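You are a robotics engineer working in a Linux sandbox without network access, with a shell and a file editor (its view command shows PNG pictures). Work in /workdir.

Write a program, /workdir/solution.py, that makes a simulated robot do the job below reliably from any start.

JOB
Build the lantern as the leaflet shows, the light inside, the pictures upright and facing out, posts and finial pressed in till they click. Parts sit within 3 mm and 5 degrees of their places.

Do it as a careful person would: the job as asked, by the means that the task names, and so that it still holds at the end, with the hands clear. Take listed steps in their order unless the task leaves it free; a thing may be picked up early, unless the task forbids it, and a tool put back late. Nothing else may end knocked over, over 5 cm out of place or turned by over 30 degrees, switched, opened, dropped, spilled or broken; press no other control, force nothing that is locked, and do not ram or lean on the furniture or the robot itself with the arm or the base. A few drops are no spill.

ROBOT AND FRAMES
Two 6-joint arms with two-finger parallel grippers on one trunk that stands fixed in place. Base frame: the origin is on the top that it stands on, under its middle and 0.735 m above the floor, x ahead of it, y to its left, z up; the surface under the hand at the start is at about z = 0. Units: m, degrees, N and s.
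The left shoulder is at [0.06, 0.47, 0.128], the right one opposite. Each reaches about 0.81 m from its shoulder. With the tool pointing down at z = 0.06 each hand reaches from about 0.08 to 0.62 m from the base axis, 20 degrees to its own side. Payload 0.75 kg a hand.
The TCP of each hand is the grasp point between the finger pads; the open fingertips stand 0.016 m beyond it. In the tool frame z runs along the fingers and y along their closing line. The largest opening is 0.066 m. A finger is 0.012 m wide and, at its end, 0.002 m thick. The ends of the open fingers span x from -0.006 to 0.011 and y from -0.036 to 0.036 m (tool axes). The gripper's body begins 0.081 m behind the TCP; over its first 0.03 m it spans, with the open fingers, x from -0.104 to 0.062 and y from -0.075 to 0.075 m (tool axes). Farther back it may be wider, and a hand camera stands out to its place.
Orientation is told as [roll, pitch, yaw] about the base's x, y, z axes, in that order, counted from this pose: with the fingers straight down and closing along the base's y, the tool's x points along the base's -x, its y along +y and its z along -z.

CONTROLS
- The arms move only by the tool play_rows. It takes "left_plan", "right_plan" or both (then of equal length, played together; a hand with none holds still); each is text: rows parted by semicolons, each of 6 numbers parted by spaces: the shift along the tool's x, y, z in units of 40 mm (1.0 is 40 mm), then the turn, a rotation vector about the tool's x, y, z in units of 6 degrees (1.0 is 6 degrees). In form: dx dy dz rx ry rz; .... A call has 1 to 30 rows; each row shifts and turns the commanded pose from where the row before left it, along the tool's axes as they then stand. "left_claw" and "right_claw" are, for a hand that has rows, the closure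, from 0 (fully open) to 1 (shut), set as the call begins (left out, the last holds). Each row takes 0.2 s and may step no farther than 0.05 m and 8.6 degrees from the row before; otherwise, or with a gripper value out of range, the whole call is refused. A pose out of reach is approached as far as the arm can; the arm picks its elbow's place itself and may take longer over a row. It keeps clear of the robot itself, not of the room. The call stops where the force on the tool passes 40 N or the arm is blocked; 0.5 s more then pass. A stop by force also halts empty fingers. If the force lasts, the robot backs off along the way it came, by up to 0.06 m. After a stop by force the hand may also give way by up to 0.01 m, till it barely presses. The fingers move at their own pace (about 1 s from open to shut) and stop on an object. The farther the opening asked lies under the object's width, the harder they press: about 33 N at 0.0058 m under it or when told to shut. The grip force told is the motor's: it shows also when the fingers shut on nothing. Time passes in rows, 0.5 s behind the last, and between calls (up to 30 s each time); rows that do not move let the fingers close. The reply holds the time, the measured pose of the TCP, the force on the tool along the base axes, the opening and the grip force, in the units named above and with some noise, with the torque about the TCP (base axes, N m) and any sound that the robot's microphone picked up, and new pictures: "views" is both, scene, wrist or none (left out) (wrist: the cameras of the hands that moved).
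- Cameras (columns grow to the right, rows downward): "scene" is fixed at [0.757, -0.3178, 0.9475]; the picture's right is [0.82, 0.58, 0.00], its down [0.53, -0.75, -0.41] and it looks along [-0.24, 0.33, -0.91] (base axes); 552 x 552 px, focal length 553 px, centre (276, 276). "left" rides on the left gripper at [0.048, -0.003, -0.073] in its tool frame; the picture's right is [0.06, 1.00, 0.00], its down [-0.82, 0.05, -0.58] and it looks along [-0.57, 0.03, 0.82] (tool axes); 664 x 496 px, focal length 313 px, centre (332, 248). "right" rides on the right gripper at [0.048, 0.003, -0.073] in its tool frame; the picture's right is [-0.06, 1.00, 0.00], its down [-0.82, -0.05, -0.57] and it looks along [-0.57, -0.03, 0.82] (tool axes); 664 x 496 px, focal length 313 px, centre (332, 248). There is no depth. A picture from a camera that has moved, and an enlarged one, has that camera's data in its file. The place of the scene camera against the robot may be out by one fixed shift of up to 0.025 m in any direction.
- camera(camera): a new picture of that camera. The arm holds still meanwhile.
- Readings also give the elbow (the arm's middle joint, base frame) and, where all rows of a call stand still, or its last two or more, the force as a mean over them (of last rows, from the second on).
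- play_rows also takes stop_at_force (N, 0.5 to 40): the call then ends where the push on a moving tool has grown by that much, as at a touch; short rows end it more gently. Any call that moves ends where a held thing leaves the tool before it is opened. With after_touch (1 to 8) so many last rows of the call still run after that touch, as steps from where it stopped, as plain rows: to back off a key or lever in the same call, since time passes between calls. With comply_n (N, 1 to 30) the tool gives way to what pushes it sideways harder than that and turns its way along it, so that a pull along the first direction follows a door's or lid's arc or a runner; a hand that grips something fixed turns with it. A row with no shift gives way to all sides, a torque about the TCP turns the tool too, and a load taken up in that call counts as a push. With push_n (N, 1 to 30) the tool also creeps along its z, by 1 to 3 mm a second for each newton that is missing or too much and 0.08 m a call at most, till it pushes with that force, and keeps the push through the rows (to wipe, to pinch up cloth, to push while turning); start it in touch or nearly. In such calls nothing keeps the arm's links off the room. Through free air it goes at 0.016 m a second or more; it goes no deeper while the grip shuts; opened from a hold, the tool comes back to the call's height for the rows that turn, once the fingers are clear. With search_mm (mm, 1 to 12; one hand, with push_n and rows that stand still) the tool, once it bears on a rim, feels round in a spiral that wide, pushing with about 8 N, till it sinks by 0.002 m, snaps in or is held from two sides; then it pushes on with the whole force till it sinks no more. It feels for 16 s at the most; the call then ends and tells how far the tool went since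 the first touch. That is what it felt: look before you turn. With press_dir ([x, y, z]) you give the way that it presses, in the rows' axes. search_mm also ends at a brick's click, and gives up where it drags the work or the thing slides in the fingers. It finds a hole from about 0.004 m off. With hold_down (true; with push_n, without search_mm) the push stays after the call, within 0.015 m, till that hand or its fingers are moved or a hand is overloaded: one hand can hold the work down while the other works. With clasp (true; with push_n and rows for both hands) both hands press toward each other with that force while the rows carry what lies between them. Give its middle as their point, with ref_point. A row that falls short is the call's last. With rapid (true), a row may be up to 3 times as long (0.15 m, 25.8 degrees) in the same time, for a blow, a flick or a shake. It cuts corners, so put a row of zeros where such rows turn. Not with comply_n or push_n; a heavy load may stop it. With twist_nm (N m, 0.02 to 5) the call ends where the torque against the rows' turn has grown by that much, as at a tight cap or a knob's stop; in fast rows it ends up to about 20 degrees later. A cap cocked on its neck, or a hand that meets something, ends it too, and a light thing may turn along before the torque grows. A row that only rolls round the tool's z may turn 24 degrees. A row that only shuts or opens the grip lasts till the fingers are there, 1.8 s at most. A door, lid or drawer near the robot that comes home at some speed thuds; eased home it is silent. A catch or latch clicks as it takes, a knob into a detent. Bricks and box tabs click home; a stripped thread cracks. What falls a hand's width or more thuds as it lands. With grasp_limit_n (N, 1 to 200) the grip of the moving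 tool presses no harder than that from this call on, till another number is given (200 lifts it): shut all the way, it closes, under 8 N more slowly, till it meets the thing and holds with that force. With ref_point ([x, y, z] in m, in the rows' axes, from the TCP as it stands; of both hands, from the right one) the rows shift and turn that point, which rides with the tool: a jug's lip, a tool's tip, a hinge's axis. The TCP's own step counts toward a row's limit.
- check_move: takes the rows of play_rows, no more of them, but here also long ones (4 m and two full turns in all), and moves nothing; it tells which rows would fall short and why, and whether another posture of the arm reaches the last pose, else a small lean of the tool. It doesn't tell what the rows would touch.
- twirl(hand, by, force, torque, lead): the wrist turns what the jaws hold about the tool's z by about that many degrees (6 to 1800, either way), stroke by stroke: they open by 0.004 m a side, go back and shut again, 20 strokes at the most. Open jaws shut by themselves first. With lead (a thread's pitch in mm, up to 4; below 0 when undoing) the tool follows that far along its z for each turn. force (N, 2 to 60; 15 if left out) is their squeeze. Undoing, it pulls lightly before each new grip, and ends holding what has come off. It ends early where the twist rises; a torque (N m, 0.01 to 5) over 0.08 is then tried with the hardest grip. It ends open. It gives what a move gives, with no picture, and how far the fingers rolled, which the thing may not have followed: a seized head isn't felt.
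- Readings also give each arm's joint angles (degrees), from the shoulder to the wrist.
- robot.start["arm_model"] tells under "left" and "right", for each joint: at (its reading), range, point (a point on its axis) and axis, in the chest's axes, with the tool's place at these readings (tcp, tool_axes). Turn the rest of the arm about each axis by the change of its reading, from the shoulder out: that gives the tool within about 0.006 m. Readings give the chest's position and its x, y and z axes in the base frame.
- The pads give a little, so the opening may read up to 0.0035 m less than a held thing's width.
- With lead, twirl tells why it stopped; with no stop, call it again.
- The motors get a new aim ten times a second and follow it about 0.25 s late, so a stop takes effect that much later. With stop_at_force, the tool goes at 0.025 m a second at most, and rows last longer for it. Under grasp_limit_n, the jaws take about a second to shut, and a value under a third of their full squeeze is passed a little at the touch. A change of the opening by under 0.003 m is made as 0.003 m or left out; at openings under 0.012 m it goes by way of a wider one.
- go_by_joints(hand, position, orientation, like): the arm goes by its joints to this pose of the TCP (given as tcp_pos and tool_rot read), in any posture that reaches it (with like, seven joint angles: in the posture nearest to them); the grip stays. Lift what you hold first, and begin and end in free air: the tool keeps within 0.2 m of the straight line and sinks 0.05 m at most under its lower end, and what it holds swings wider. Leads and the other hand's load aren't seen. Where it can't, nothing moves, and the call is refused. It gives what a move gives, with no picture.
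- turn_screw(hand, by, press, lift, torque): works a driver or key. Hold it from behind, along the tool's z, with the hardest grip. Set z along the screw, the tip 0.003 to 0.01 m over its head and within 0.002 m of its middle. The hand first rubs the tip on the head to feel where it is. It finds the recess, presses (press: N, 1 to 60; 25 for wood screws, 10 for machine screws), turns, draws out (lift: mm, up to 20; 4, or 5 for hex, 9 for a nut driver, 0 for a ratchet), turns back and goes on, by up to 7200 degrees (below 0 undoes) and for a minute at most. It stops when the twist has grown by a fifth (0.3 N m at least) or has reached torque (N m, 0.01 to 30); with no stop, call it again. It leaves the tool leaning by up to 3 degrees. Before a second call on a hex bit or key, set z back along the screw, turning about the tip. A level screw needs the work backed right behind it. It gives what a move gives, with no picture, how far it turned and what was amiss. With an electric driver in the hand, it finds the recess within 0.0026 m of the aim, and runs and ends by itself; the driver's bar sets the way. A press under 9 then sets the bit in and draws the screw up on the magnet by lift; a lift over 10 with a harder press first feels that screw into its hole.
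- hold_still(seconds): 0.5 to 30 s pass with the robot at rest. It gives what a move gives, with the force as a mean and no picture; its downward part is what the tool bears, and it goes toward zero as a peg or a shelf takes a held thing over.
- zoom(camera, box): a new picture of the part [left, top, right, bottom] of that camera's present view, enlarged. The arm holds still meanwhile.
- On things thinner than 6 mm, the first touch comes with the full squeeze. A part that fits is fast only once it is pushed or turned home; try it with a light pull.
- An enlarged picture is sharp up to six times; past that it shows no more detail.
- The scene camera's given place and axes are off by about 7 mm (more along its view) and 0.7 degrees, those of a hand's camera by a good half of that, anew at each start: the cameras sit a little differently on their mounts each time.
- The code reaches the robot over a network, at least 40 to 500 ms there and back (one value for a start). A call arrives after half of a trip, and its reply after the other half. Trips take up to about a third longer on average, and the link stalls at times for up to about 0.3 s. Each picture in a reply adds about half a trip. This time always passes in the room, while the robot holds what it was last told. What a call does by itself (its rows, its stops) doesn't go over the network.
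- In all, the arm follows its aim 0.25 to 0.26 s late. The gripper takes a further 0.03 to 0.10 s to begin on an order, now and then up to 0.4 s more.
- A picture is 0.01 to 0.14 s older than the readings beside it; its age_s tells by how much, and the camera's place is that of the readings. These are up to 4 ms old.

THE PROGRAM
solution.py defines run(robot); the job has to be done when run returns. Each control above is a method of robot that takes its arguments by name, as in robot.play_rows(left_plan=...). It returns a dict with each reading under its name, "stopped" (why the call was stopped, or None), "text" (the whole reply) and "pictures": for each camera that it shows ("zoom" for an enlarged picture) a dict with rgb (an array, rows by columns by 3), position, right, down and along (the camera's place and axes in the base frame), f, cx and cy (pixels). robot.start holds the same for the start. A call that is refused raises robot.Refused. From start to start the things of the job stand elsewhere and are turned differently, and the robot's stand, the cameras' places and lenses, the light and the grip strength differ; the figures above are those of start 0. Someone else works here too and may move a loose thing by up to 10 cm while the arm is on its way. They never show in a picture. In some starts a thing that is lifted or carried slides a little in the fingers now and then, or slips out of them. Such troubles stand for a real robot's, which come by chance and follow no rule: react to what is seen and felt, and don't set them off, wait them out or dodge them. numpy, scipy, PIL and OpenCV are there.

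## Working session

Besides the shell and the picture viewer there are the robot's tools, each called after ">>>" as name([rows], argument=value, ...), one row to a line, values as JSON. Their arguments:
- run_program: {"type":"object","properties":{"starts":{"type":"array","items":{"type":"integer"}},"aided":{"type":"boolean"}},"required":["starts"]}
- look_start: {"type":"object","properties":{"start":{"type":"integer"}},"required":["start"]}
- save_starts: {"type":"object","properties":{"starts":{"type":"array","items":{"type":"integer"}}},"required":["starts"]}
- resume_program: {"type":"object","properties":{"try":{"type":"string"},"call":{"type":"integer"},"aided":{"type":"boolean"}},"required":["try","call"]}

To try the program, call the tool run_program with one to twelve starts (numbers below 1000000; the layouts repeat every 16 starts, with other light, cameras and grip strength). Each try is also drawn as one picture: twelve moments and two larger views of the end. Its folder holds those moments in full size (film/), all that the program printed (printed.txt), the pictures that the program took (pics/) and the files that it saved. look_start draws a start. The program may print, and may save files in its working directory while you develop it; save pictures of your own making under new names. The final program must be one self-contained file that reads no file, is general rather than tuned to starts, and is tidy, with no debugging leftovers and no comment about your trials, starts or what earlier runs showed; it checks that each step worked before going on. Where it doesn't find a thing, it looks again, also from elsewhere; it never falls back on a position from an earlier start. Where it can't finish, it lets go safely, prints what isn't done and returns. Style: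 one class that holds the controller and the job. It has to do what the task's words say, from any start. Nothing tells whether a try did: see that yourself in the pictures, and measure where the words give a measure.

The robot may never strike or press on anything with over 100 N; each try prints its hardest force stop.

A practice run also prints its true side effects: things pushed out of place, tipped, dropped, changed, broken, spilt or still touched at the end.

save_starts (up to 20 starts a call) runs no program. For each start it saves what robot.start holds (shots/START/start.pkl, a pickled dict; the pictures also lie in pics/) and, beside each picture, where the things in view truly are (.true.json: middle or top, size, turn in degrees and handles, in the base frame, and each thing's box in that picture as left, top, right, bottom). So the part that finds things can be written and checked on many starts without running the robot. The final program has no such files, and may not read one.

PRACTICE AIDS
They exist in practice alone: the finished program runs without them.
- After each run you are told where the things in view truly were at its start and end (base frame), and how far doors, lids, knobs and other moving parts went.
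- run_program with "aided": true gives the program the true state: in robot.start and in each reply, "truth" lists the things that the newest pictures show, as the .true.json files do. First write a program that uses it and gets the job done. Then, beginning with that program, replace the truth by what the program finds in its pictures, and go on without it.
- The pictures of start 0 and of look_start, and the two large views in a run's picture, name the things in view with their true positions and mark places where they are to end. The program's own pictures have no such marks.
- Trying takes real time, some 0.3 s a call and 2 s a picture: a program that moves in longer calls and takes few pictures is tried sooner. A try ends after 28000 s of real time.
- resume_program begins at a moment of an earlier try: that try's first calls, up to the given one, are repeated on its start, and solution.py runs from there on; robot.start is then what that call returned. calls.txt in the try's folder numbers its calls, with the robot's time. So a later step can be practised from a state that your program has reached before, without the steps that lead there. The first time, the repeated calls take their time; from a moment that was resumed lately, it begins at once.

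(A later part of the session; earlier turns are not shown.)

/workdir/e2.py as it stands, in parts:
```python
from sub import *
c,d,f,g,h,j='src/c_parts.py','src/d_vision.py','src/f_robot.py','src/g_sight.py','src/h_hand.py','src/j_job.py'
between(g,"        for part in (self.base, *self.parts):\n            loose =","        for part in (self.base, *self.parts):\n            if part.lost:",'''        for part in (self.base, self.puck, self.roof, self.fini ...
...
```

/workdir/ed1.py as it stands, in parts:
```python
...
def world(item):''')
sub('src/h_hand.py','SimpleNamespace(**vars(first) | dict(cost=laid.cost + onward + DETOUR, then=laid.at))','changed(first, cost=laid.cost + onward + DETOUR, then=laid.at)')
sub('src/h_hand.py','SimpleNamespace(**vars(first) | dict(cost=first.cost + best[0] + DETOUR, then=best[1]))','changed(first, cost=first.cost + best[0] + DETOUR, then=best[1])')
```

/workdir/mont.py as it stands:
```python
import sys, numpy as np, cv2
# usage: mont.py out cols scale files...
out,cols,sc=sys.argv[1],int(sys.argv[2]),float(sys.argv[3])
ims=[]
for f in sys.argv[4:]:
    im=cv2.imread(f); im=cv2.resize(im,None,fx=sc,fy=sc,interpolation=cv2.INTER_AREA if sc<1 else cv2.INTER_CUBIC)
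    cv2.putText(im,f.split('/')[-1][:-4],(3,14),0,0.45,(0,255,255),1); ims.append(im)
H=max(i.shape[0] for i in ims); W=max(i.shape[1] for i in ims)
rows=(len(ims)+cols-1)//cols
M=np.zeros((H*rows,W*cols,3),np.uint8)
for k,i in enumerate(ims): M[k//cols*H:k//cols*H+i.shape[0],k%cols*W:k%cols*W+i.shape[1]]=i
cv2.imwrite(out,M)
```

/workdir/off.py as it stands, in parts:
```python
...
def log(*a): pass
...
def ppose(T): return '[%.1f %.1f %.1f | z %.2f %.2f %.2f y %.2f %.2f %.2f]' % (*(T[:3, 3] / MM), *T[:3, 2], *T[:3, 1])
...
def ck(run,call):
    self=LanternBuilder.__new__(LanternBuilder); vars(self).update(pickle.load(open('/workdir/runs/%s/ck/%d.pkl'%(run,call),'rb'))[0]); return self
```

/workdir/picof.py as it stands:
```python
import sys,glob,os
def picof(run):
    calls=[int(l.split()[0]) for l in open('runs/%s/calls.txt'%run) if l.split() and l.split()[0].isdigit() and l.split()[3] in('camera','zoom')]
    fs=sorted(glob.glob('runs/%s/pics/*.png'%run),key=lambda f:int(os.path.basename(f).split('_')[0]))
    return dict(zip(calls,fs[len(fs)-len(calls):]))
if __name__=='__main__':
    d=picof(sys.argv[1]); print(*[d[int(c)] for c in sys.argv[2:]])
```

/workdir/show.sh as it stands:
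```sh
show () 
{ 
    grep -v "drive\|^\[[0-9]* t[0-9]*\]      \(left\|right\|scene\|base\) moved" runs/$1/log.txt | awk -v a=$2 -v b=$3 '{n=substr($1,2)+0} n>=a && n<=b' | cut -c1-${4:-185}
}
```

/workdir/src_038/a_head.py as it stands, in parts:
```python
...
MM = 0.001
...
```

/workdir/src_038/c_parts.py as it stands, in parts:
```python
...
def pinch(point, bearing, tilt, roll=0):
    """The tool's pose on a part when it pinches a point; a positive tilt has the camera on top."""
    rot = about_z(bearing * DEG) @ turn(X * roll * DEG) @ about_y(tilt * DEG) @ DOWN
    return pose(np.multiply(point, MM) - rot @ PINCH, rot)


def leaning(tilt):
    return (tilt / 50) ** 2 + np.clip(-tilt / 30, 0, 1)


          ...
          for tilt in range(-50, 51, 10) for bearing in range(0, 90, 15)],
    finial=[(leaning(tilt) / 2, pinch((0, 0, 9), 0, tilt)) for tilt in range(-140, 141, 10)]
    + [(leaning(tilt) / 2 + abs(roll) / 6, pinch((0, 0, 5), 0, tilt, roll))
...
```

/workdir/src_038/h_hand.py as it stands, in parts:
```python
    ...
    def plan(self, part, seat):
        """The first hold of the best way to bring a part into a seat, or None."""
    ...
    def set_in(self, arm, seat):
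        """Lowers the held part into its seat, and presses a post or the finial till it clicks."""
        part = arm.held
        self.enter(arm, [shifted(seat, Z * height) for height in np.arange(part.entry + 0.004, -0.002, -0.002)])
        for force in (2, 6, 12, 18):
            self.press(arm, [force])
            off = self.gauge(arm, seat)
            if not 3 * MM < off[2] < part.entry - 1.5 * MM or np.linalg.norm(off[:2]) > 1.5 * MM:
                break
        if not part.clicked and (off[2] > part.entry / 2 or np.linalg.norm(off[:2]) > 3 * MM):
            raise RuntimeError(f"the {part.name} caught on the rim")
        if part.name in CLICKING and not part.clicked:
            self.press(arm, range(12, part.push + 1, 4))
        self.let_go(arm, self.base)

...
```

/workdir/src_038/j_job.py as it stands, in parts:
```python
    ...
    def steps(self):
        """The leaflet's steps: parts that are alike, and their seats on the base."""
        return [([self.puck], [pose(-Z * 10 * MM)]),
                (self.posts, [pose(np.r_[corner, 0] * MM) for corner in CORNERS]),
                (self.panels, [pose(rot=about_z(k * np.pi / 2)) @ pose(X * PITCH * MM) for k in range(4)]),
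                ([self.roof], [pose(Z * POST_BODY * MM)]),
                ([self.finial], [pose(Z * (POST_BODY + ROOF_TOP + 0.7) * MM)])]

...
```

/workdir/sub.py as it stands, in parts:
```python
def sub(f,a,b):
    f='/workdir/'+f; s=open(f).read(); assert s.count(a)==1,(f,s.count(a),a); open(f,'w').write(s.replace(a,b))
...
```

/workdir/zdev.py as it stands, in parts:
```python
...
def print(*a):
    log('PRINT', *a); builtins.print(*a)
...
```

```bash
cd /workdir && python3 - <<'E'
from sub import *
sub('src/c_parts.py','finial=[(leaning(tilt) / 2, pinch((0, 0, 9), 0, tilt)) for tilt in range(-140, 141, 10)]','finial=[(leaning(tilt) / 2, pinch((0, 0, 9 if abs(tilt) < 75 else 11), 0, tilt)) for tilt in range(-140, 141, 10)]')
sub('src/h_hand.py','off[2] > part.entry / 2 or','off[2] > part.entry - 3.5 * MM or')
E
cat > t45.py <<'E'
from off import *
for run in sys.argv[1:]:
    c=[int(l.split()[-1]) for l in open('runs/%s/log.txt'%run) if 'CHECKPOINT finial' in l][0]
    s=ck(run,c); s.daring=0; h=s.plan(s.finial,s.steps()[-1][1][0])
    print(run,h and (h.arm.name,round(h.cost,1),h.then is not None,ppose(h.grip)),[l.split('finial')[1].strip() for l in open('runs/%s/log.txt'%run) if 'plan finial' in l and int(l.split()[0][1:])==c])
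E
python3 t45.py $(ls -d runs/038_* runs/036_start1{13,29,39,45} | xargs -n1 basename); ./build.sh dev; awk 'length>120' src/*.py | wc -l
```

```text
036_start113 ('right', np.float64(6.4), False, '[-12.4 0.0 12.4 | z 0.98 0.00 0.17 y 0.00 1.00 0.00]') ['right 7.2']
036_start129 ('right', np.float64(6.2), False, '[-12.4 0.0 12.4 | z 0.98 0.00 0.17 y 0.00 1.00 0.00]') ['right 7.0']
036_start139 ('left', np.float64(2.8), False, '[10.4 0.0 15.9 | z -0.64 0.00 -0.77 y 0.00 1.00 0.00]') ['left 2.8']
036_start145 ('right', np.float64(6.4), False, '[-12.4 0.0 12.4 | z 0.98 0.00 0.17 y 0.00 1.00 0.00]') ['right 6.9']
038_start140 ('left', np.float64(12.2), True, '[-11.4 0.0 6.0 | z 0.77 0.00 0.64 y 0.00 1.00 0.00]') ['left 12.2 relay']
038_start141 ('left', np.float64(7.7), False, '[12.0 0.0 7.5 | z -1.00 0.00 -0.00 y 0.00 1.00 0.00]') ['left 8.1']
038_start142 ('left', np.float64(2.7), False, '[12.1 0.0 12.0 | z -0.87 0.00 -0.50 y 0.00 1.00 0.00]') ['left 2.7']
038_start143 ('left', np.float64(5.6), False, '[12.0 0.0 7.5 | z -1.00 0.00 -0.00 y 0.00 1.00 0.00]') ['left 6.1']
038_start144 ('left', np.float64(3.3), False, '[12.4 0.0 9.6 | z -0.98 0.00 -0.17 y 0.00 1.00 0.00]') ['left 4.0']
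038_start146 ('left', np.float64(3.4), False, '[11.4 0.0 14.0 | z -0.77 0.00 -0.64 y 0.00 1.00 0.00]') ['left 3.4']
038_start147 ('left', np.float64(3.4), False, '[11.4 0.0 14.0 | z -0.77 0.00 -0.64 y 0.00 1.00 0.00]') ['left 3.4']
038_start148 ('right', np.float64(12.0), True, '[8.6 0.0 2.0 | z -0.87 0.00 0.50 y 0.00 1.00 0.00]') ['right 11.2 relay']
038_start149 ('left', np.float64(3.8), False, '[12.5 0.0 9.8 | z -0.94 0.00 -0.34 y 0.00 1.00 0.00]') ['left 3.8']
038_start150 ('left', np.float64(3.3), False, '[12.5 0.0 9.8 | z -0.94 0.00 -0.34 y 0.00 1.00 0.00]') ['left 3.3']
038_start151 ('left', np.float64(3.6), False, '[12.4 0.0 9.6 | z -0.98 0.00 -0.17 y 0.00 1.00 0.00]') ['left 3.6']
038_start152 ('right', np.float64(12.1), True, '[10.4 3.5 11.0 | z -0.64 -0.38 -0.66 y 0.00 0.87 -0.50]') ['right 12.1 relay']
2235 solution.py
0
```

>>> run_program(starts=[157,173,189,159,175,191,161,177,193,160,167,155])

```text
start 157: the program ran to its end; ended at 1251 s after 683 calls; force stops 0; side effects: none; picture: runs/039_start157/film.png
truly, at the start (base frame, m): light puck middle [0.582, -0.079, 0.028], turned -105.0 degrees; picture panel middle [0.557, 0.058, 0.051], turned 90.0 degrees; picture panel middle [0.557, 0.16, 0.051], turned 90.0 degrees; picture panel middle [0.472, 0.058, 0.051], turned 90.0 degrees; picture panel middle [0.472, 0.16, 0.051], turned 90.0 degrees; lantern roof middle [0.374, -0.223, 0.03], turned 10.0 degrees; corner post middle [0.555, -0.195, 0.061], turned 90.0 degrees; corner post middle [0.555, -0.265, 0.061], turned 90.0 degrees; corner post middle [0.477, -0.195, 0.061], turned 90.0 degrees; corner post middle [0.477, -0.265, 0.061], turned 90.0 degrees; finial middle [0.526, 0.107, 0.02], turned -78.0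 degrees; leaflet middle [0.18, -0.089, 0.133], turned 91.0 degrees; lantern base middle [0.47, -0.07, 0.02], turned 90.0 degrees; lantern kit board middle [0.47, -0.07, 0.013], turned 90.0 degrees
truly, at the end (base frame, m): picture panel middle [0.47, -0.035, 0.069], turned 179.0 degrees; picture panel middle [0.507, -0.074, 0.069], turned 89.0 degrees; lantern roof middle [0.469, -0.074, 0.128], turned -91.0 degrees; corner post middle [0.507, -0.112, 0.068], turned 89.0 degrees; corner post middle [0.431, -0.11, 0.068], turned 88.0 degrees; corner post middle [0.508, -0.036, 0.068], turned 89.0 degrees; corner post middle [0.433, -0.034, 0.068], turned -91.0 degrees; finial middle [0.469, -0.074, 0.156], turned 102.0 degrees
The lantern is built.
real 2516 s, cpu 245 s

start 173: the program ran to its end; ended at 1121 s after 635 calls; force stops 0; side effects: none; picture: runs/039_start173/film.png
truly, at the start (base frame, m): light puck middle [0.582, -0.079, 0.028], turned -105.0 degrees; picture panel middle [0.557, 0.058, 0.051], turned 90.0 degrees; picture panel middle [0.557, 0.16, 0.051], turned 90.0 degrees; picture panel middle [0.472, 0.058, 0.051], turned 90.0 degrees; picture panel middle [0.472, 0.16, 0.051], turned 90.0 degrees; lantern roof middle [0.374, -0.223, 0.03], turned 10.0 degrees; corner post middle [0.555, -0.195, 0.061], turned 90.0 degrees; corner post middle [0.555, -0.265, 0.061], turned 90.0 degrees; corner post middle [0.477, -0.195, 0.061], turned 90.0 degrees; corner post middle [0.477, -0.265, 0.061], turned 90.0 degrees; finial middle [0.526, 0.107, 0.02], turned -78.0 degrees; leaflet middle [0.18, -0.089, 0.133], turned 91.0 degrees; lantern base middle [0.47, -0.07, 0.02], turned 90.0 degrees; lantern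 kit board middle [0.47, -0.07, 0.013], turned 90.0 degrees
truly, at the end (base frame, m): picture panel middle [0.469, -0.032, 0.069], turned -178.0 degrees; picture panel middle [0.508, -0.069, 0.069], turned 91.0 degrees; lantern roof middle [0.471, -0.071, 0.128], turned 92.0 degrees; corner post middle [0.431, -0.034, 0.068], turned -178.0 degrees; corner post middle [0.433, -0.11, 0.068], turned 91.0 degrees; corner post middle [0.507, -0.032, 0.068], turned 92.0 degrees; corner post middle [0.509, -0.108, 0.068], turned -178.0 degrees; finial middle [0.471, -0.071, 0.156], turned 103.0 degrees
Setback: the puck is not where it was.
The lantern is built.
real 2316 s, cpu 251 s

start 189: the program ran to its end; ended at 1031 s after 626 calls; force stops 0; side effects: none; picture: runs/039_start189/film.png
truly, at the start (base frame, m): light puck middle [0.582, -0.079, 0.028], turned -105.0 degrees; picture panel middle [0.557, 0.058, 0.051], turned 90.0 degrees; picture panel middle [0.557, 0.16, 0.051], turned 90.0 degrees; picture panel middle [0.472, 0.058, 0.051], turned 90.0 degrees; picture panel middle [0.472, 0.16, 0.051], turned 90.0 degrees; lantern roof middle [0.374, -0.223, 0.03], turned 10.0 degrees; corner post middle [0.555, -0.195, 0.061], turned 90.0 degrees; corner post middle [0.555, -0.265, 0.061], turned 90.0 degrees; corner post middle [0.477, -0.195, 0.061], turned 90.0 degrees; corner post middle [0.477, -0.265, 0.061], turned 90.0 degrees; finial middle [0.526, 0.107, 0.02], turned -78.0 degrees; leaflet middle [0.18, -0.089, 0.133], turned 91.0 degrees; lantern base middle [0.47, -0.07, 0.02], turned 90.0 degrees; lantern kit board middle [0.47, -0.07, 0.013], turned 90.0 degrees
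truly, at the end (base frame, m): picture panel middle [0.464, -0.035, 0.069], turned -178.0 degrees; picture panel middle [0.503, -0.072, 0.069], turned 91.0 degrees; picture panel middle [0.465, -0.111, 0.069], turned 1.0 degrees; lantern roof middle [0.465, -0.073, 0.128], turned 91.0 degrees; corner post middle [0.426, -0.036, 0.068], turned -179.0 degrees; corner post middle [0.428, -0.112, 0.068], turned 92.0 degrees; corner post middle [0.502, -0.034, 0.068], turned 91.0 degrees; corner post middle [0.504, -0.11, 0.068], turned -178.0 degrees; finial middle [0.465, -0.073, 0.156], turned 105.0 degrees
Setback: the base is not where it was.
The lantern is built.
real 2108 s, cpu 234 s

start 159: the program ran to its end; ended at 1131 s after 651 calls; force stops 0; side effects: none; picture: runs/039_start159/film.png
truly, at the start (base frame, m): light puck middle [0.631, -0.028, 0.024], turned -178.0 degrees; picture panel middle [0.557, 0.058, 0.051], turned 90.0 degrees; picture panel middle [0.557, 0.16, 0.051], turned 90.0 degrees; picture panel middle [0.472, 0.058, 0.051], turned 90.0 degrees; picture panel middle [0.472, 0.16, 0.051], turned 90.0 degrees; lantern roof middle [0.522, -0.352, 0.03], turned -16.0 degrees; corner post middle [0.555, -0.195, 0.061], turned 90.0 degrees; corner post middle [0.555, -0.265, 0.061], turned 90.0 degrees; corner post middle [0.477, -0.195, 0.061], turned 90.0 degrees; corner post middle [0.477, -0.265, 0.061], turned 90.0 degrees; finial middle [0.561, 0.225, 0.02], turned -155.0 degrees
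truly, at the end (base frame, m): picture panel middle [0.469, -0.035, 0.069], turned -179.0 degrees; picture panel middle [0.507, -0.073, 0.069], turned 91.0 degrees; lantern roof middle [0.47, -0.073, 0.128], turned 91.0 degrees; corner post middle [0.431, -0.036, 0.068], turned -180.0 degrees; corner post middle [0.432, -0.112, 0.068], turned 91.0 degrees; corner post middle [0.507, -0.034, 0.068], turned 91.0 degrees; corner post middle [0.508, -0.11, 0.068], turned -180.0 degrees; finial middle [0.47, -0.073, 0.156], turned 87.0 degrees
The lantern is built.
real 2404 s, cpu 243 s

start 175: the program ran to its end; ended at 1166 s after 679 calls; force stops 0; side effects: none; picture: runs/039_start175/film.png
truly, at the start (base frame, m): light puck middle [0.631, -0.028, 0.024], turned -178.0 degrees; picture panel middle [0.557, 0.058, 0.051], turned 90.0 degrees; picture panel middle [0.557, 0.16, 0.051], turned 90.0 degrees; picture panel middle [0.472, 0.058, 0.051], turned 90.0 degrees; picture panel middle [0.472, 0.16, 0.051], turned 90.0 degrees; lantern roof middle [0.522, -0.352, 0.03], turned -16.0 degrees; corner post middle [0.555, -0.195, 0.061], turned 90.0 degrees; corner post middle [0.555, -0.265, 0.061], turned 90.0 degrees; corner post middle [0.477, -0.195, 0.061], turned 90.0 degrees; corner post middle [0.477, -0.265, 0.061], turned 90.0 degrees; finial middle [0.561, 0.225, 0.02], turned -155.0 degrees; leaflet middle [0.178, -0.08, 0.133], turned 95.0 degrees; lantern base middle [0.47, -0.07, 0.02], turned 90.0 degrees; lantern kit board middle [0.47, -0.07, 0.013], turned 90.0 degrees
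truly, at the end (base frame, m): picture panel middle [0.47, -0.032, 0.069], turned -180.0 degrees; picture panel middle [0.508, -0.07, 0.069], turned 90.0 degrees; lantern roof middle [0.469, -0.07, 0.128], turned 90.0 degrees; corner post middle [0.432, -0.032, 0.068], turned 180.0 degrees; corner post middle [0.432, -0.108, 0.068], turned 90.0 degrees; corner post middle [0.508, -0.032, 0.068], turned 90.0 degrees; corner post middle [0.508, -0.108, 0.068], turned -180.0 degrees; finial middle [0.469, -0.07, 0.156], turned 86.0 degrees
Setback: the base is not where it was.
The lantern is built.
real 2400 s, cpu 238 s

start 191: the program ran to its end; ended at 968 s after 649 calls; force stops 0; side effects: none; picture: runs/039_start191/film.png
truly, at the start (base frame, m): light puck middle [0.631, -0.028, 0.024], turned -178.0 degrees; picture panel middle [0.557, 0.058, 0.051], turned 90.0 degrees; picture panel middle [0.557, 0.16, 0.051], turned 90.0 degrees; picture panel middle [0.472, 0.058, 0.051], turned 90.0 degrees; picture panel middle [0.472, 0.16, 0.051], turned 90.0 degrees; lantern roof middle [0.522, -0.352, 0.03], turned -16.0 degrees; corner post middle [0.555, -0.195, 0.061], turned 90.0 degrees; corner post middle [0.555, -0.265, 0.061], turned 90.0 degrees; corner post middle [0.477, -0.195, 0.061], turned 90.0 degrees; corner post middle [0.477, -0.265, 0.061], turned 90.0 degrees; finial middle [0.561, 0.225, 0.02], turned -155.0 degrees; leaflet middle [0.178, -0.08, 0.133], turned 95.0 degrees; lantern base middle [0.47, -0.07, 0.02], turned 90.0 degrees; lantern kit board middle [0.47, -0.07, 0.013], turned 90.0 degrees
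truly, at the end (base frame, m): picture panel middle [0.468, -0.036, 0.069], turned -180.0 degrees; picture panel middle [0.506, -0.074, 0.069], turned 90.0 degrees; lantern roof middle [0.469, -0.075, 0.128], turned 90.0 degrees; corner post middle [0.506, -0.112, 0.068], turned 90.0 degrees; corner post middle [0.43, -0.112, 0.068], turned 90.0 degrees; corner post middle [0.506, -0.036, 0.068], turned 90.0 degrees; corner post middle [0.43, -0.036, 0.068], turned -90.0 degrees; finial middle [0.469, -0.075, 0.156], turned 90.0 degrees
The lantern is built.
real 2146 s, cpu 238 s

start 161: the program ran to its end; ended at 1262 s after 697 calls; force stops 0; side effects: none; picture: runs/039_start161/film.png
truly, at the start (base frame, m): light puck middle [0.647, 0.041, 0.017], turned 152.0 degrees; picture panel middle [0.557, 0.008, 0.051], turned 90.0 degrees; picture panel middle [0.557, 0.11, 0.051], turned 90.0 degrees; picture panel middle [0.472, 0.008, 0.051], turned 90.0 degrees; picture panel middle [0.472, 0.11, 0.051], turned 90.0 degrees; lantern roof middle [0.38, -0.315, 0.03], turned 90.0 degrees; corner post middle [0.555, -0.245, 0.061], turned 90.0 degrees; corner post middle [0.555, -0.315, 0.061], turned 90.0 degrees; corner post middle [0.477, -0.245, 0.061], turned 90.0 degrees; corner post middle [0.477, -0.315, 0.061], turned 90.0 degrees; finial middle [0.431, -0.218, 0.02], turned -33.0 degrees
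truly, at the end (base frame, m): picture panel middle [0.461, -0.16, 0.069], turned -1.0 degrees; picture panel middle [0.424, -0.121, 0.069], turned -91.0 degrees; picture panel middle [0.462, -0.084, 0.069], turned 179.0 degrees; picture panel middle [0.5, -0.122, 0.069], turned 89.0 degrees; lantern roof middle [0.461, -0.122, 0.128], turned -91.0 degrees; corner post middle [0.499, -0.16, 0.068], turned 90.0 degrees; corner post middle [0.423, -0.159, 0.068], turned 89.0 degrees; corner post middle [0.5, -0.084, 0.068], turned 89.0 degrees; corner post middle [0.424, -0.083, 0.068], turned 0.0 degrees; finial middle [0.461, -0.122, 0.156], turned -68.0 degrees; lantern base middle [0.462, -0.122, 0.02], turned 89.0 degrees; leaflet middle [0.186, -0.109, 0.133], turned 91.0 degrees; lantern kit board middle [0.47, -0.12, 0.013], turned 90.0 degrees
The lantern is built.
real 2575 s, cpu 246 s

start 177: the program ran to its end; ended at 1115 s after 727 calls; force stops 0; side effects: none; picture: runs/039_start177/film.png
truly, at the start (base frame, m): light puck middle [0.647, 0.041, 0.017], turned 152.0 degrees; picture panel middle [0.557, 0.008, 0.051], turned 90.0 degrees; picture panel middle [0.557, 0.11, 0.051], turned 90.0 degrees; picture panel middle [0.472, 0.008, 0.051], turned 90.0 degrees; picture panel middle [0.472, 0.11, 0.051], turned 90.0 degrees; lantern roof middle [0.38, -0.315, 0.03], turned 90.0 degrees; corner post middle [0.555, -0.245, 0.061], turned 90.0 degrees; corner post middle [0.555, -0.315, 0.061], turned 90.0 degrees; corner post middle [0.477, -0.245, 0.061], turned 90.0 degrees; corner post middle [0.477, -0.315, 0.061], turned 90.0 degrees; finial middle [0.431, -0.218, 0.02], turned -33.0 degrees; leaflet middle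 [0.186, -0.109, 0.133], turned 91.0 degrees; lantern base middle [0.47, -0.12, 0.02], turned 90.0 degrees; lantern kit board middle [0.47, -0.12, 0.013], turned 90.0 degrees
truly, at the end (base frame, m): picture panel middle [0.468, -0.157, 0.069], turned 2.0 degrees; picture panel middle [0.429, -0.12, 0.069], turned -88.0 degrees; picture panel middle [0.466, -0.081, 0.069], turned -178.0 degrees; picture panel middle [0.505, -0.118, 0.069], turned 92.0 degrees; lantern roof middle [0.467, -0.12, 0.128], turned -88.0 degrees; corner post middle [0.507, -0.156, 0.068], turned 92.0 degrees; corner post middle [0.431, -0.158, 0.068], turned 92.0 degrees; corner post middle [0.504, -0.08, 0.068], turned 92.0 degrees; corner post middle [0.428, -0.082, 0.068], turned 2.0 degrees; finial middle [0.467, -0.12, 0.156], turned -47.0 degrees; leaflet middle [0.186, -0.109, 0.133], turned 91.0 degrees; lantern base middle [0.467, -0.119, 0.02], turned 92.0 degrees; lantern kit board middle [0.47, -0.12, 0.013], turned 90.0 degrees
The lantern is built.
real 2309 s, cpu 258 s

start 193: the program ran to its end; ended at 1120 s after 754 calls; force stops 0; side effects: none; picture: runs/039_start193/film.png
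truly, at the start (base frame, m): light puck middle [0.647, 0.041, 0.017], turned 152.0 degrees; picture panel middle [0.557, 0.008, 0.051], turned 90.0 degrees; picture panel middle [0.557, 0.11, 0.051], turned 90.0 degrees; picture panel middle [0.472, 0.008, 0.051], turned 90.0 degrees; picture panel middle [0.472, 0.11, 0.051], turned 90.0 degrees; lantern roof middle [0.38, -0.315, 0.03], turned 90.0 degrees; corner post middle [0.555, -0.245, 0.061], turned 90.0 degrees; corner post middle [0.555, -0.315, 0.061], turned 90.0 degrees; corner post middle [0.477, -0.245, 0.061], turned 90.0 degrees; corner post middle [0.477, -0.315, 0.061], turned 90.0 degrees; finial middle [0.431, -0.218, 0.02], turned -33.0 degrees; leaflet middle [0.186, -0.109, 0.133], turned 91.0 degrees; lantern base middle [0.47, -0.12, 0.02], turned 90.0 degrees; lantern kit board middle [0.47, -0.12, 0.013], turned 90.0 degrees
truly, at the end (base frame, m): picture panel middle [0.466, -0.156, 0.069], turned 0.0 degrees; picture panel middle [0.504, -0.118, 0.069], turned 89.0 degrees; lantern roof middle [0.466, -0.117, 0.128], turned -90.0 degrees; corner post middle [0.504, -0.156, 0.068], turned 90.0 degrees; corner post middle [0.428, -0.155, 0.068], turned 90.0 degrees; corner post middle [0.504, -0.08, 0.068], turned 90.0 degrees; corner post middle [0.428, -0.079, 0.068], turned 0.0 degrees; finial middle [0.466, -0.117, 0.156], turned -49.0 degrees; leaflet middle [0.186, -0.109, 0.133], turned 91.0 degrees; lantern base middle [0.466, -0.118, 0.02], turned 90.0 degrees; lantern kit board middle [0.47, -0.12, 0.013], turned 90.0 degrees
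Setback: the fingers missed the puck.
Setback: the fingers missed the puck.
The lantern is built.
real 2467 s, cpu 290 s

start 160: the program ran to its end; ended at 1009 s after 686 calls; force stops 0; side effects: none; picture: runs/039_start160/film.png
truly, at the start (base frame, m): light puck middle [0.58, -0.067, 0.028], turned 23.0 degrees; picture panel middle [0.557, 0.058, 0.051], turned 90.0 degrees; picture panel middle [0.557, 0.16, 0.051], turned 90.0 degrees; picture panel middle [0.472, 0.058, 0.051], turned 90.0 degrees; picture panel middle [0.472, 0.16, 0.051], turned 90.0 degrees; lantern roof middle [0.389, -0.36, 0.03], turned -33.0 degrees; corner post middle [0.555, -0.195, 0.061], turned 90.0 degrees; corner post middle [0.555, -0.265, 0.061], turned 90.0 degrees; corner post middle [0.477, -0.195, 0.061], turned 90.0 degrees; corner post middle [0.477, -0.265, 0.061], turned 90.0 degrees; finial middle [0.479, 0.244, 0.012], turned 75.0 degrees; leaflet middle [0.2, -0.1, 0.133], turned 90.0 degrees; lantern base middle [0.47, -0.07, 0.02], turned 90.0 degrees; lantern kit board middle [0.47, -0.07, 0.013], turned 90.0 degrees
truly, at the end (base frame, m): picture panel middle [0.467, -0.036, 0.069], turned -180.0 degrees; picture panel middle [0.504, -0.074, 0.069], turned 90.0 degrees; lantern roof middle [0.466, -0.074, 0.128], turned 90.0 degrees; corner post middle [0.428, -0.036, 0.068], turned -179.0 degrees; corner post middle [0.429, -0.112, 0.068], turned 90.0 degrees; corner post middle [0.504, -0.036, 0.068], turned 90.0 degrees; corner post middle [0.505, -0.112, 0.068], turned -89.0 degrees; finial middle [0.466, -0.074, 0.156], turned 160.0 degrees; leaflet middle [0.2, -0.1, 0.133], turned 90.0 degrees
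The lantern is built.
real 2115 s, cpu 228 s

start 167: the program ran to its end; ended at 1020 s after 666 calls; force stops 0; side effects: none; picture: runs/039_start167/film.png
truly, at the start (base frame, m): light puck middle [0.638, -0.24, 0.023], turned -171.0 degrees; picture panel middle [0.557, 0.058, 0.051], turned 90.0 degrees; picture panel middle [0.557, 0.16, 0.051], turned 90.0 degrees; picture panel middle [0.472, 0.058, 0.051], turned 90.0 degrees; picture panel middle [0.472, 0.16, 0.051], turned 90.0 degrees; lantern roof middle [0.376, -0.231, 0.03], turned 75.0 degrees; corner post middle [0.555, -0.195, 0.061], turned 90.0 degrees; corner post middle [0.555, -0.265, 0.061], turned 90.0 degrees; corner post middle [0.477, -0.195, 0.061], turned 90.0 degrees; corner post middle [0.477, -0.265, 0.061], turned 90.0 degrees; finial middle [0.462, 0.254, 0.009], turned 36.0 degrees; leaflet middle [0.185, -0.066, 0.133], turned 86.0 degrees; lantern base middle [0.47, -0.07, 0.02], turned 90.0 degrees; lantern kit board middle [0.47, -0.07, 0.013], turned 90.0 degrees
truly, at the end (base frame, m): picture panel middle [0.502, -0.075, 0.069], turned 91.0 degrees; picture panel middle [0.464, -0.037, 0.069], turned -179.0 degrees; lantern roof middle [0.464, -0.075, 0.128], turned -179.0 degrees; corner post middle [0.426, -0.037, 0.068], turned -179.0 degrees; corner post middle [0.427, -0.113, 0.068], turned 91.0 degrees; corner post middle [0.502, -0.036, 0.068], turned 0.0 degrees; corner post middle [0.503, -0.112, 0.068], turned -179.0 degrees; finial middle [0.464, -0.075, 0.156], turned -139.0 degrees
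The lantern is built.
real 2151 s, cpu 228 s

start 155: the program ran to its end; ended at 957 s after 668 calls; force stops 1, the hardest at 40 N; side effects: none; picture: runs/039_start155/film.png
truly, at the start (base frame, m): light puck middle [0.606, 0.1, 0.028], turned -15.0 degrees; picture panel middle [0.557, 0.108, 0.051], turned 90.0 degrees; picture panel middle [0.557, 0.21, 0.051], turned 90.0 degrees; picture panel middle [0.472, 0.108, 0.051], turned 90.0 degrees; picture panel middle [0.472, 0.21, 0.051], turned 90.0 degrees; lantern roof middle [0.388, -0.181, 0.03], turned -72.0 degrees; corner post middle [0.555, -0.145, 0.061], turned 90.0 degrees; corner post middle [0.555, -0.215, 0.061], turned 90.0 degrees; corner post middle [0.477, -0.145, 0.061], turned 90.0 degrees; corner post middle [0.477, -0.215, 0.061], turned 90.0 degrees; finial middle [0.393, 0.262, 0.02], turned -65.0 degrees; lantern base middle [0.47, -0.02, 0.02], turned 90.0 degrees; lantern kit board middle [0.47, -0.02, 0.013], turned 90.0 degrees; leaflet middle [0.165, -0.039, 0.133], turned 93.0 degrees
truly, at the end (base frame, m): picture panel middle [0.508, -0.012, 0.069], turned 91.0 degrees; picture panel middle [0.47, -0.05, 0.069], turned 2.0 degrees; lantern roof middle [0.469, -0.012, 0.128], turned -179.0 degrees; corner post middle [0.508, -0.05, 0.068], turned -178.0 degrees; corner post middle [0.432, -0.051, 0.068], turned 91.0 degrees; corner post middle [0.507, 0.026, 0.068], turned 91.0 degrees; corner post middle [0.431, 0.025, 0.068], turned 91.0 degrees; finial middle [0.469, -0.012, 0.156], turned 122.0 degrees
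The lantern is built.
real 2064 s, cpu 239 s
```

```bash
cd /workdir; cp -r src src_039; . ./show.sh; fs=""; for r in 189 175; do n=$(grep "Setback" runs/039_start$r/log.txt | head -1 | sed 's/^\[\([0-9]*\) .*/\1/'); show 039_start$r $((n-4)) $((n+14)) 130 | grep -v "glide\|land\|enter"; fs="$fs $(python3 - <<E
from picof import picof
d=picof('039_start$r'); print(*[d[k] for k in sorted(d) if k<=$n][-3:])
E
)"; done; python3 mont.py v/a.png 3 0.7 $fs; show 039_start193 40 135 165 | grep "take\|plan\|claw\|Setback\|puck moved\|lay_down"; grep -h -m3 "claw.* 0.0 ->" runs/039_start{161,177}/log.txt
```

```text
[548 t887] measure #108 left:0.71/282 scene 0.95/310 lantern 0.98/55
[548 t887]      finial moved (-0.5 0.1 0.9 | -0.0 -0.6 -0.1) sd (0.2 0.2 0.2 | 0.0 0.8 0.6) sup 0.98/78 [513.4 105.2 57.0 | z 0.98
[548 t887]   plan finial left 2.3 
[548 t887] > carry left [0.0 0.0 118.0 | z 0.00 0.00 1.00 y 1.00 -0.00 0.00]
[548 t887] > watch right [463.2 -71.2 155.9] [[464.6 -58.1 187.5 | z -0.10 -0.99 0.01 y -0.99 0.10 -0.01],[464.7 -58.1 163.5 | z -
[548 t887] > travel right [360.9 -70.8 228.9 | z 0.75 0.00 -0.67 y 0.00 1.00 0.00]
[552 t902] PRINT Setback: the base is not where it was.
[552 t902] > recover
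[553 t905] > travel right [360.1 -469.9 258.2 | z 0.00 0.00 -1.00 y 0.00 1.00 0.00]
[556 t912] glance base 0.99/259
[556 t912] CHECKPOINT finial 556
[556 t912] =========== INSTALL finial [0.0 0.0 118.0 | z 0.00 0.00 1.00 y 0.00 1.00 0.00]
[556 t912]   plan finial left 2.3 
[556 t912] > carry left [0.0 0.0 118.0 | z 0.00 0.00 1.00 y 1.00 -0.00 0.00]
[556 t912] > watch right [463.2 -71.2 155.9] [[464.6 -58.1 187.5 | z -0.10 -0.99 0.01 y -0.99 0.10 -0.01],[464.7 -58.1 163.5 | z -
[556 t912] > travel right [375.1 -70.8 245.5 | z 0.62 0.00 -0.78 y 0.00 1.00 0.00]
[559 t923] measure #109 right:0.92/258 scene 0.00/0 lantern 0.91/67
[559 t923] > travel left [464.6 -58.1 187.5 | z -0.10 -0.99 0.01 y -0.99 0.10 -0.01]
[564 t934] measure #110 left:0.89/225 right:0.88/280 scene 0.99/324 lantern 0.96/255
[564 t934]      finial moved (0.7 -0.3 -0.3 | -0.0 0.5 0.4) sd (0.1 0.1 0.1 | 0.0 0.5 0.5) sup 0.95/134 [462.7 -71.2 179.8 | z -0.
[564 t934]    carry (0.1 -0.4 32.8 | 0.2 -0.3 0.5)
[599 t1006] measure #118 left:0.90/167 scene 0.98/217 lantern 0.00/0
[599 t1006]      finial moved (0.3 -0.1 0.6 | -0.0 0.0 0.5) sd (0.4 0.2 0.6 | 0.0 1.3 0.7) sup 0.99/49 [560.4 234.4 55.1 | z 0.42 
[599 t1006]   plan finial left 2.2 
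[599 t1006] > carry left [0.0 0.0 118.0 | z -0.00 -0.00 1.00 y 0.97 -0.26 -0.00]
[599 t1006] > watch right [471.1 -68.4 156.1] [[472.7 -54.9 187.7 | z -0.12 -0.99 0.00 y -0.99 0.12 0.01],[472.7 -54.9 163.7 | z -
[599 t1006] > travel right [378.8 -71.7 230.0 | z 0.75 0.00 -0.66 y 0.00 1.00 0.00]
[603 t1020] PRINT Setback: the base is not where it was.
[603 t1020] > recover
[604 t1024] > travel right [360.2 -470.1 258.1 | z 0.00 0.00 -1.00 y 0.00 1.00 0.00]
[606 t1031] glance base 0.99/191
[606 t1031] CHECKPOINT finial 606
[606 t1031] =========== INSTALL finial [0.0 0.0 118.0 | z 0.00 0.00 1.00 y 0.00 1.00 0.00]
[606 t1031]   plan finial left 2.2 
[606 t1031] > carry left [0.0 0.0 118.0 | z -0.00 -0.00 1.00 y 0.97 -0.26 -0.00]
[606 t1031] > watch right [471.1 -68.4 156.1] [[472.7 -54.9 187.7 | z -0.12 -0.99 0.00 y -0.99 0.12 0.01],[472.7 -54.9 163.7 | z -
[606 t1031] > travel right [382.8 -95.4 230.0 | z 0.72 0.19 -0.66 y -0.26 0.97 0.00]
[609 t1042] measure #119 right:0.87/202 scene 0.00/0 lantern 0.69/62
[609 t1042] > travel left [472.7 -54.9 187.7 | z -0.12 -0.99 0.00 y -0.99 0.12 0.01]
[613 t1050] measure #120 left:0.79/208 right:0.65/255 scene 0.96/405 lantern 0.81/335
[613 t1050]      finial moved (-0.4 -0.0 0.7 | 0.0 -1.0 -0.1) sd (0.1 0.2 0.2 | 0.0 0.6 0.6) sup 0.92/100 [471.3 -69.2 178.9 | z -
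[613 t1050]    carry (0.2 0.2 31.8 | 0.3 1.0 -0.3)
[617 t1058] measure #121 left:0.83/207 right:0.74/263 scene 0.97/354 lantern 0.87/336
[617 t1058]      finial moved (0.0 -0.0 0.0 | 0.0 -0.5 0.1) sd (0.2 0.2 0.2 | 0.0 0.6 0.7) sup 0.84/97 [471.7 -69.3 160.5 | z -0.0
[617 t1058]    MISS (0.2 0.7 0.5 | 0.1 0.3 0.2)
[43 t58]   plan puck left 17.0 relay
[43 t58] > take left puck [-2.6 6.6 30.3 | z 0.41 -0.63 -0.66 y 0.61 0.73 -0.31]
[44 t85]   claw left 60.0 -> 60.2 0.1
[47 t90]      puck moved (0.1 -0.2 -0.1 | 0.2 0.8 0.0) sd (0.2 0.4 0.4 | 0.5 0.6 0.0) sup 0.87/120 [646.8 45.1 0.1 | z 0.03 -0.04 1.00 y 0.00 1.00 0.04]
[50 t93]      puck moved (0.1 0.1 0.1 | -0.5 -0.5 -0.0) sd (0.2 0.3 0.2 | 0.5 0.5 0.0) sup 0.87/114 [646.8 45.1 0.2 | z 0.02 -0.03 1.00 y 0.00 1.00 0.03]
[55 t100]   claw left 0.0 -> 31.0 32.6
[56 t101]   claw left 60.0 -> 59.8 0.0
[57 t103] PRINT Setback: the fingers missed the puck.
[72 t130]   plan puck left 20.6 relay
[72 t130] > take left puck [-2.3 6.7 30.3 | z 0.39 -0.64 -0.66 y 0.64 0.70 -0.31]
[73 t146]   claw left 60.0 -> 59.8 0.1
[76 t151]      puck moved (-0.1 -0.1 0.1 | 0.2 0.6 0.0) sd (0.2 0.3 0.3 | 0.5 0.5 0.0) sup 0.85/120 [642.4 39.0 0.1 | z 0.03 -0.04 1.00 y 0.00 1.00 0.04]
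[79 t154]      puck moved (0.1 0.2 -0.3 | -0.2 -0.1 0.0) sd (0.2 0.3 0.2 | 0.5 0.5 0.0) sup 0.82/110 [642.5 39.3 -0.2 | z 0.03 -0.03 1.00 y 0.00 1.00 0.03]
[84 t162]   claw left 0.0 -> 30.7 32.4
[85 t163]   claw left 60.0 -> 59.8 0.0
[86 t165] PRINT Setback: the fingers missed the puck.
[101 t188]   plan puck left 23.3 relay
[101 t188] > take left puck [-2.3 6.7 30.3 | z 0.39 -0.64 -0.66 y 0.64 0.70 -0.31]
[102 t205]   claw left 60.0 -> 59.8 0.1
[105 t210]      puck moved (-0.1 -0.2 0.1 | 0.2 0.8 0.0) sd (0.2 0.3 0.3 | 0.6 0.6 0.0) sup 0.82/115 [641.8 37.9 0.1 | z 0.03 -0.04 1.00 y 0.00 1.00 0.04]
[108 t213]      puck moved (0.0 0.1 0.2 | -0.4 -0.4 -0.0) sd (0.2 0.3 0.2 | 0.5 0.5 0.0) sup 0.86/112 [641.8 38.1 0.2 | z 0.02 -0.03 1.00 y 0.00 1.00 0.03]
[111 t218]   claw left 0.0 -> 43.5 33.0
[114 t220]      puck moved (-0.1 -1.9 -0.6 | 0.2 -1.2 0.3) sd (0.2 0.1 0.2 | 0.3 0.4 0.3) sup 0.91/121 [643.1 38.1 36.7 | z 0.01 -0.01 1.00 y 0.00 1.00 0.01]
[114 t220]   plan puck left 3.5 relay
[114 t220] > lay_down left [361.1 -108.1 13.0 | z 0.00 0.00 1.00 y 0.61 0.79 0.00]
[117 t236]      puck moved (0.0 -0.1 0.1 | -0.1 -0.0 0.1) sd (0.2 0.1 0.2 | 0.3 0.4 0.3) sup 0.89/122 [360.9 -109.5 46.7 | z -0.01 -0.00 1.00 y 0.61 0.79 0.01]
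[120 t239]      puck moved (0.0 0.0 -0.0 | -0.0 -0.1 0.1) sd (0.2 0.1 0.2 | 0.3 0.4 0.3) sup 0.91/120 [360.5 -108.5 24.1 | z -0.00 0.00 1.00 y 0.61 0.79 -0.00]
[123 t243]   claw left 56.0 -> 55.4 0.1
[128 t245]   plan puck right 0.7 
[128 t245] > take right puck [3.5 -0.0 31.0 | z 0.00 0.00 -1.00 y 0.00 1.00 -0.00]
[131 t260]   claw right 60.0 -> 60.2 0.0
[134 t266]      puck moved (-0.4 0.1 -1.5 | -0.9 -1.2 0.0) sd (0.3 0.4 0.5 | 0.9 1.0 0.0) sup 0.93/59 [360.6 -107.5 9.8 | z -0.02 0.01 1.00 y 0.61 0.79 -0.00]
[55 t117]   claw left 0.0 -> 44.8 33.7
[86 t198]   claw right 0.0 -> 42.7 33.5
[142 t295]   claw right 0.0 -> 15.1 33.2
[54 t94]   claw left 0.0 -> 44.6 33.0
[84 t161]   claw right 0.0 -> 42.5 33.1
[136 t257]   claw right 0.0 -> 15.1 33.6
```

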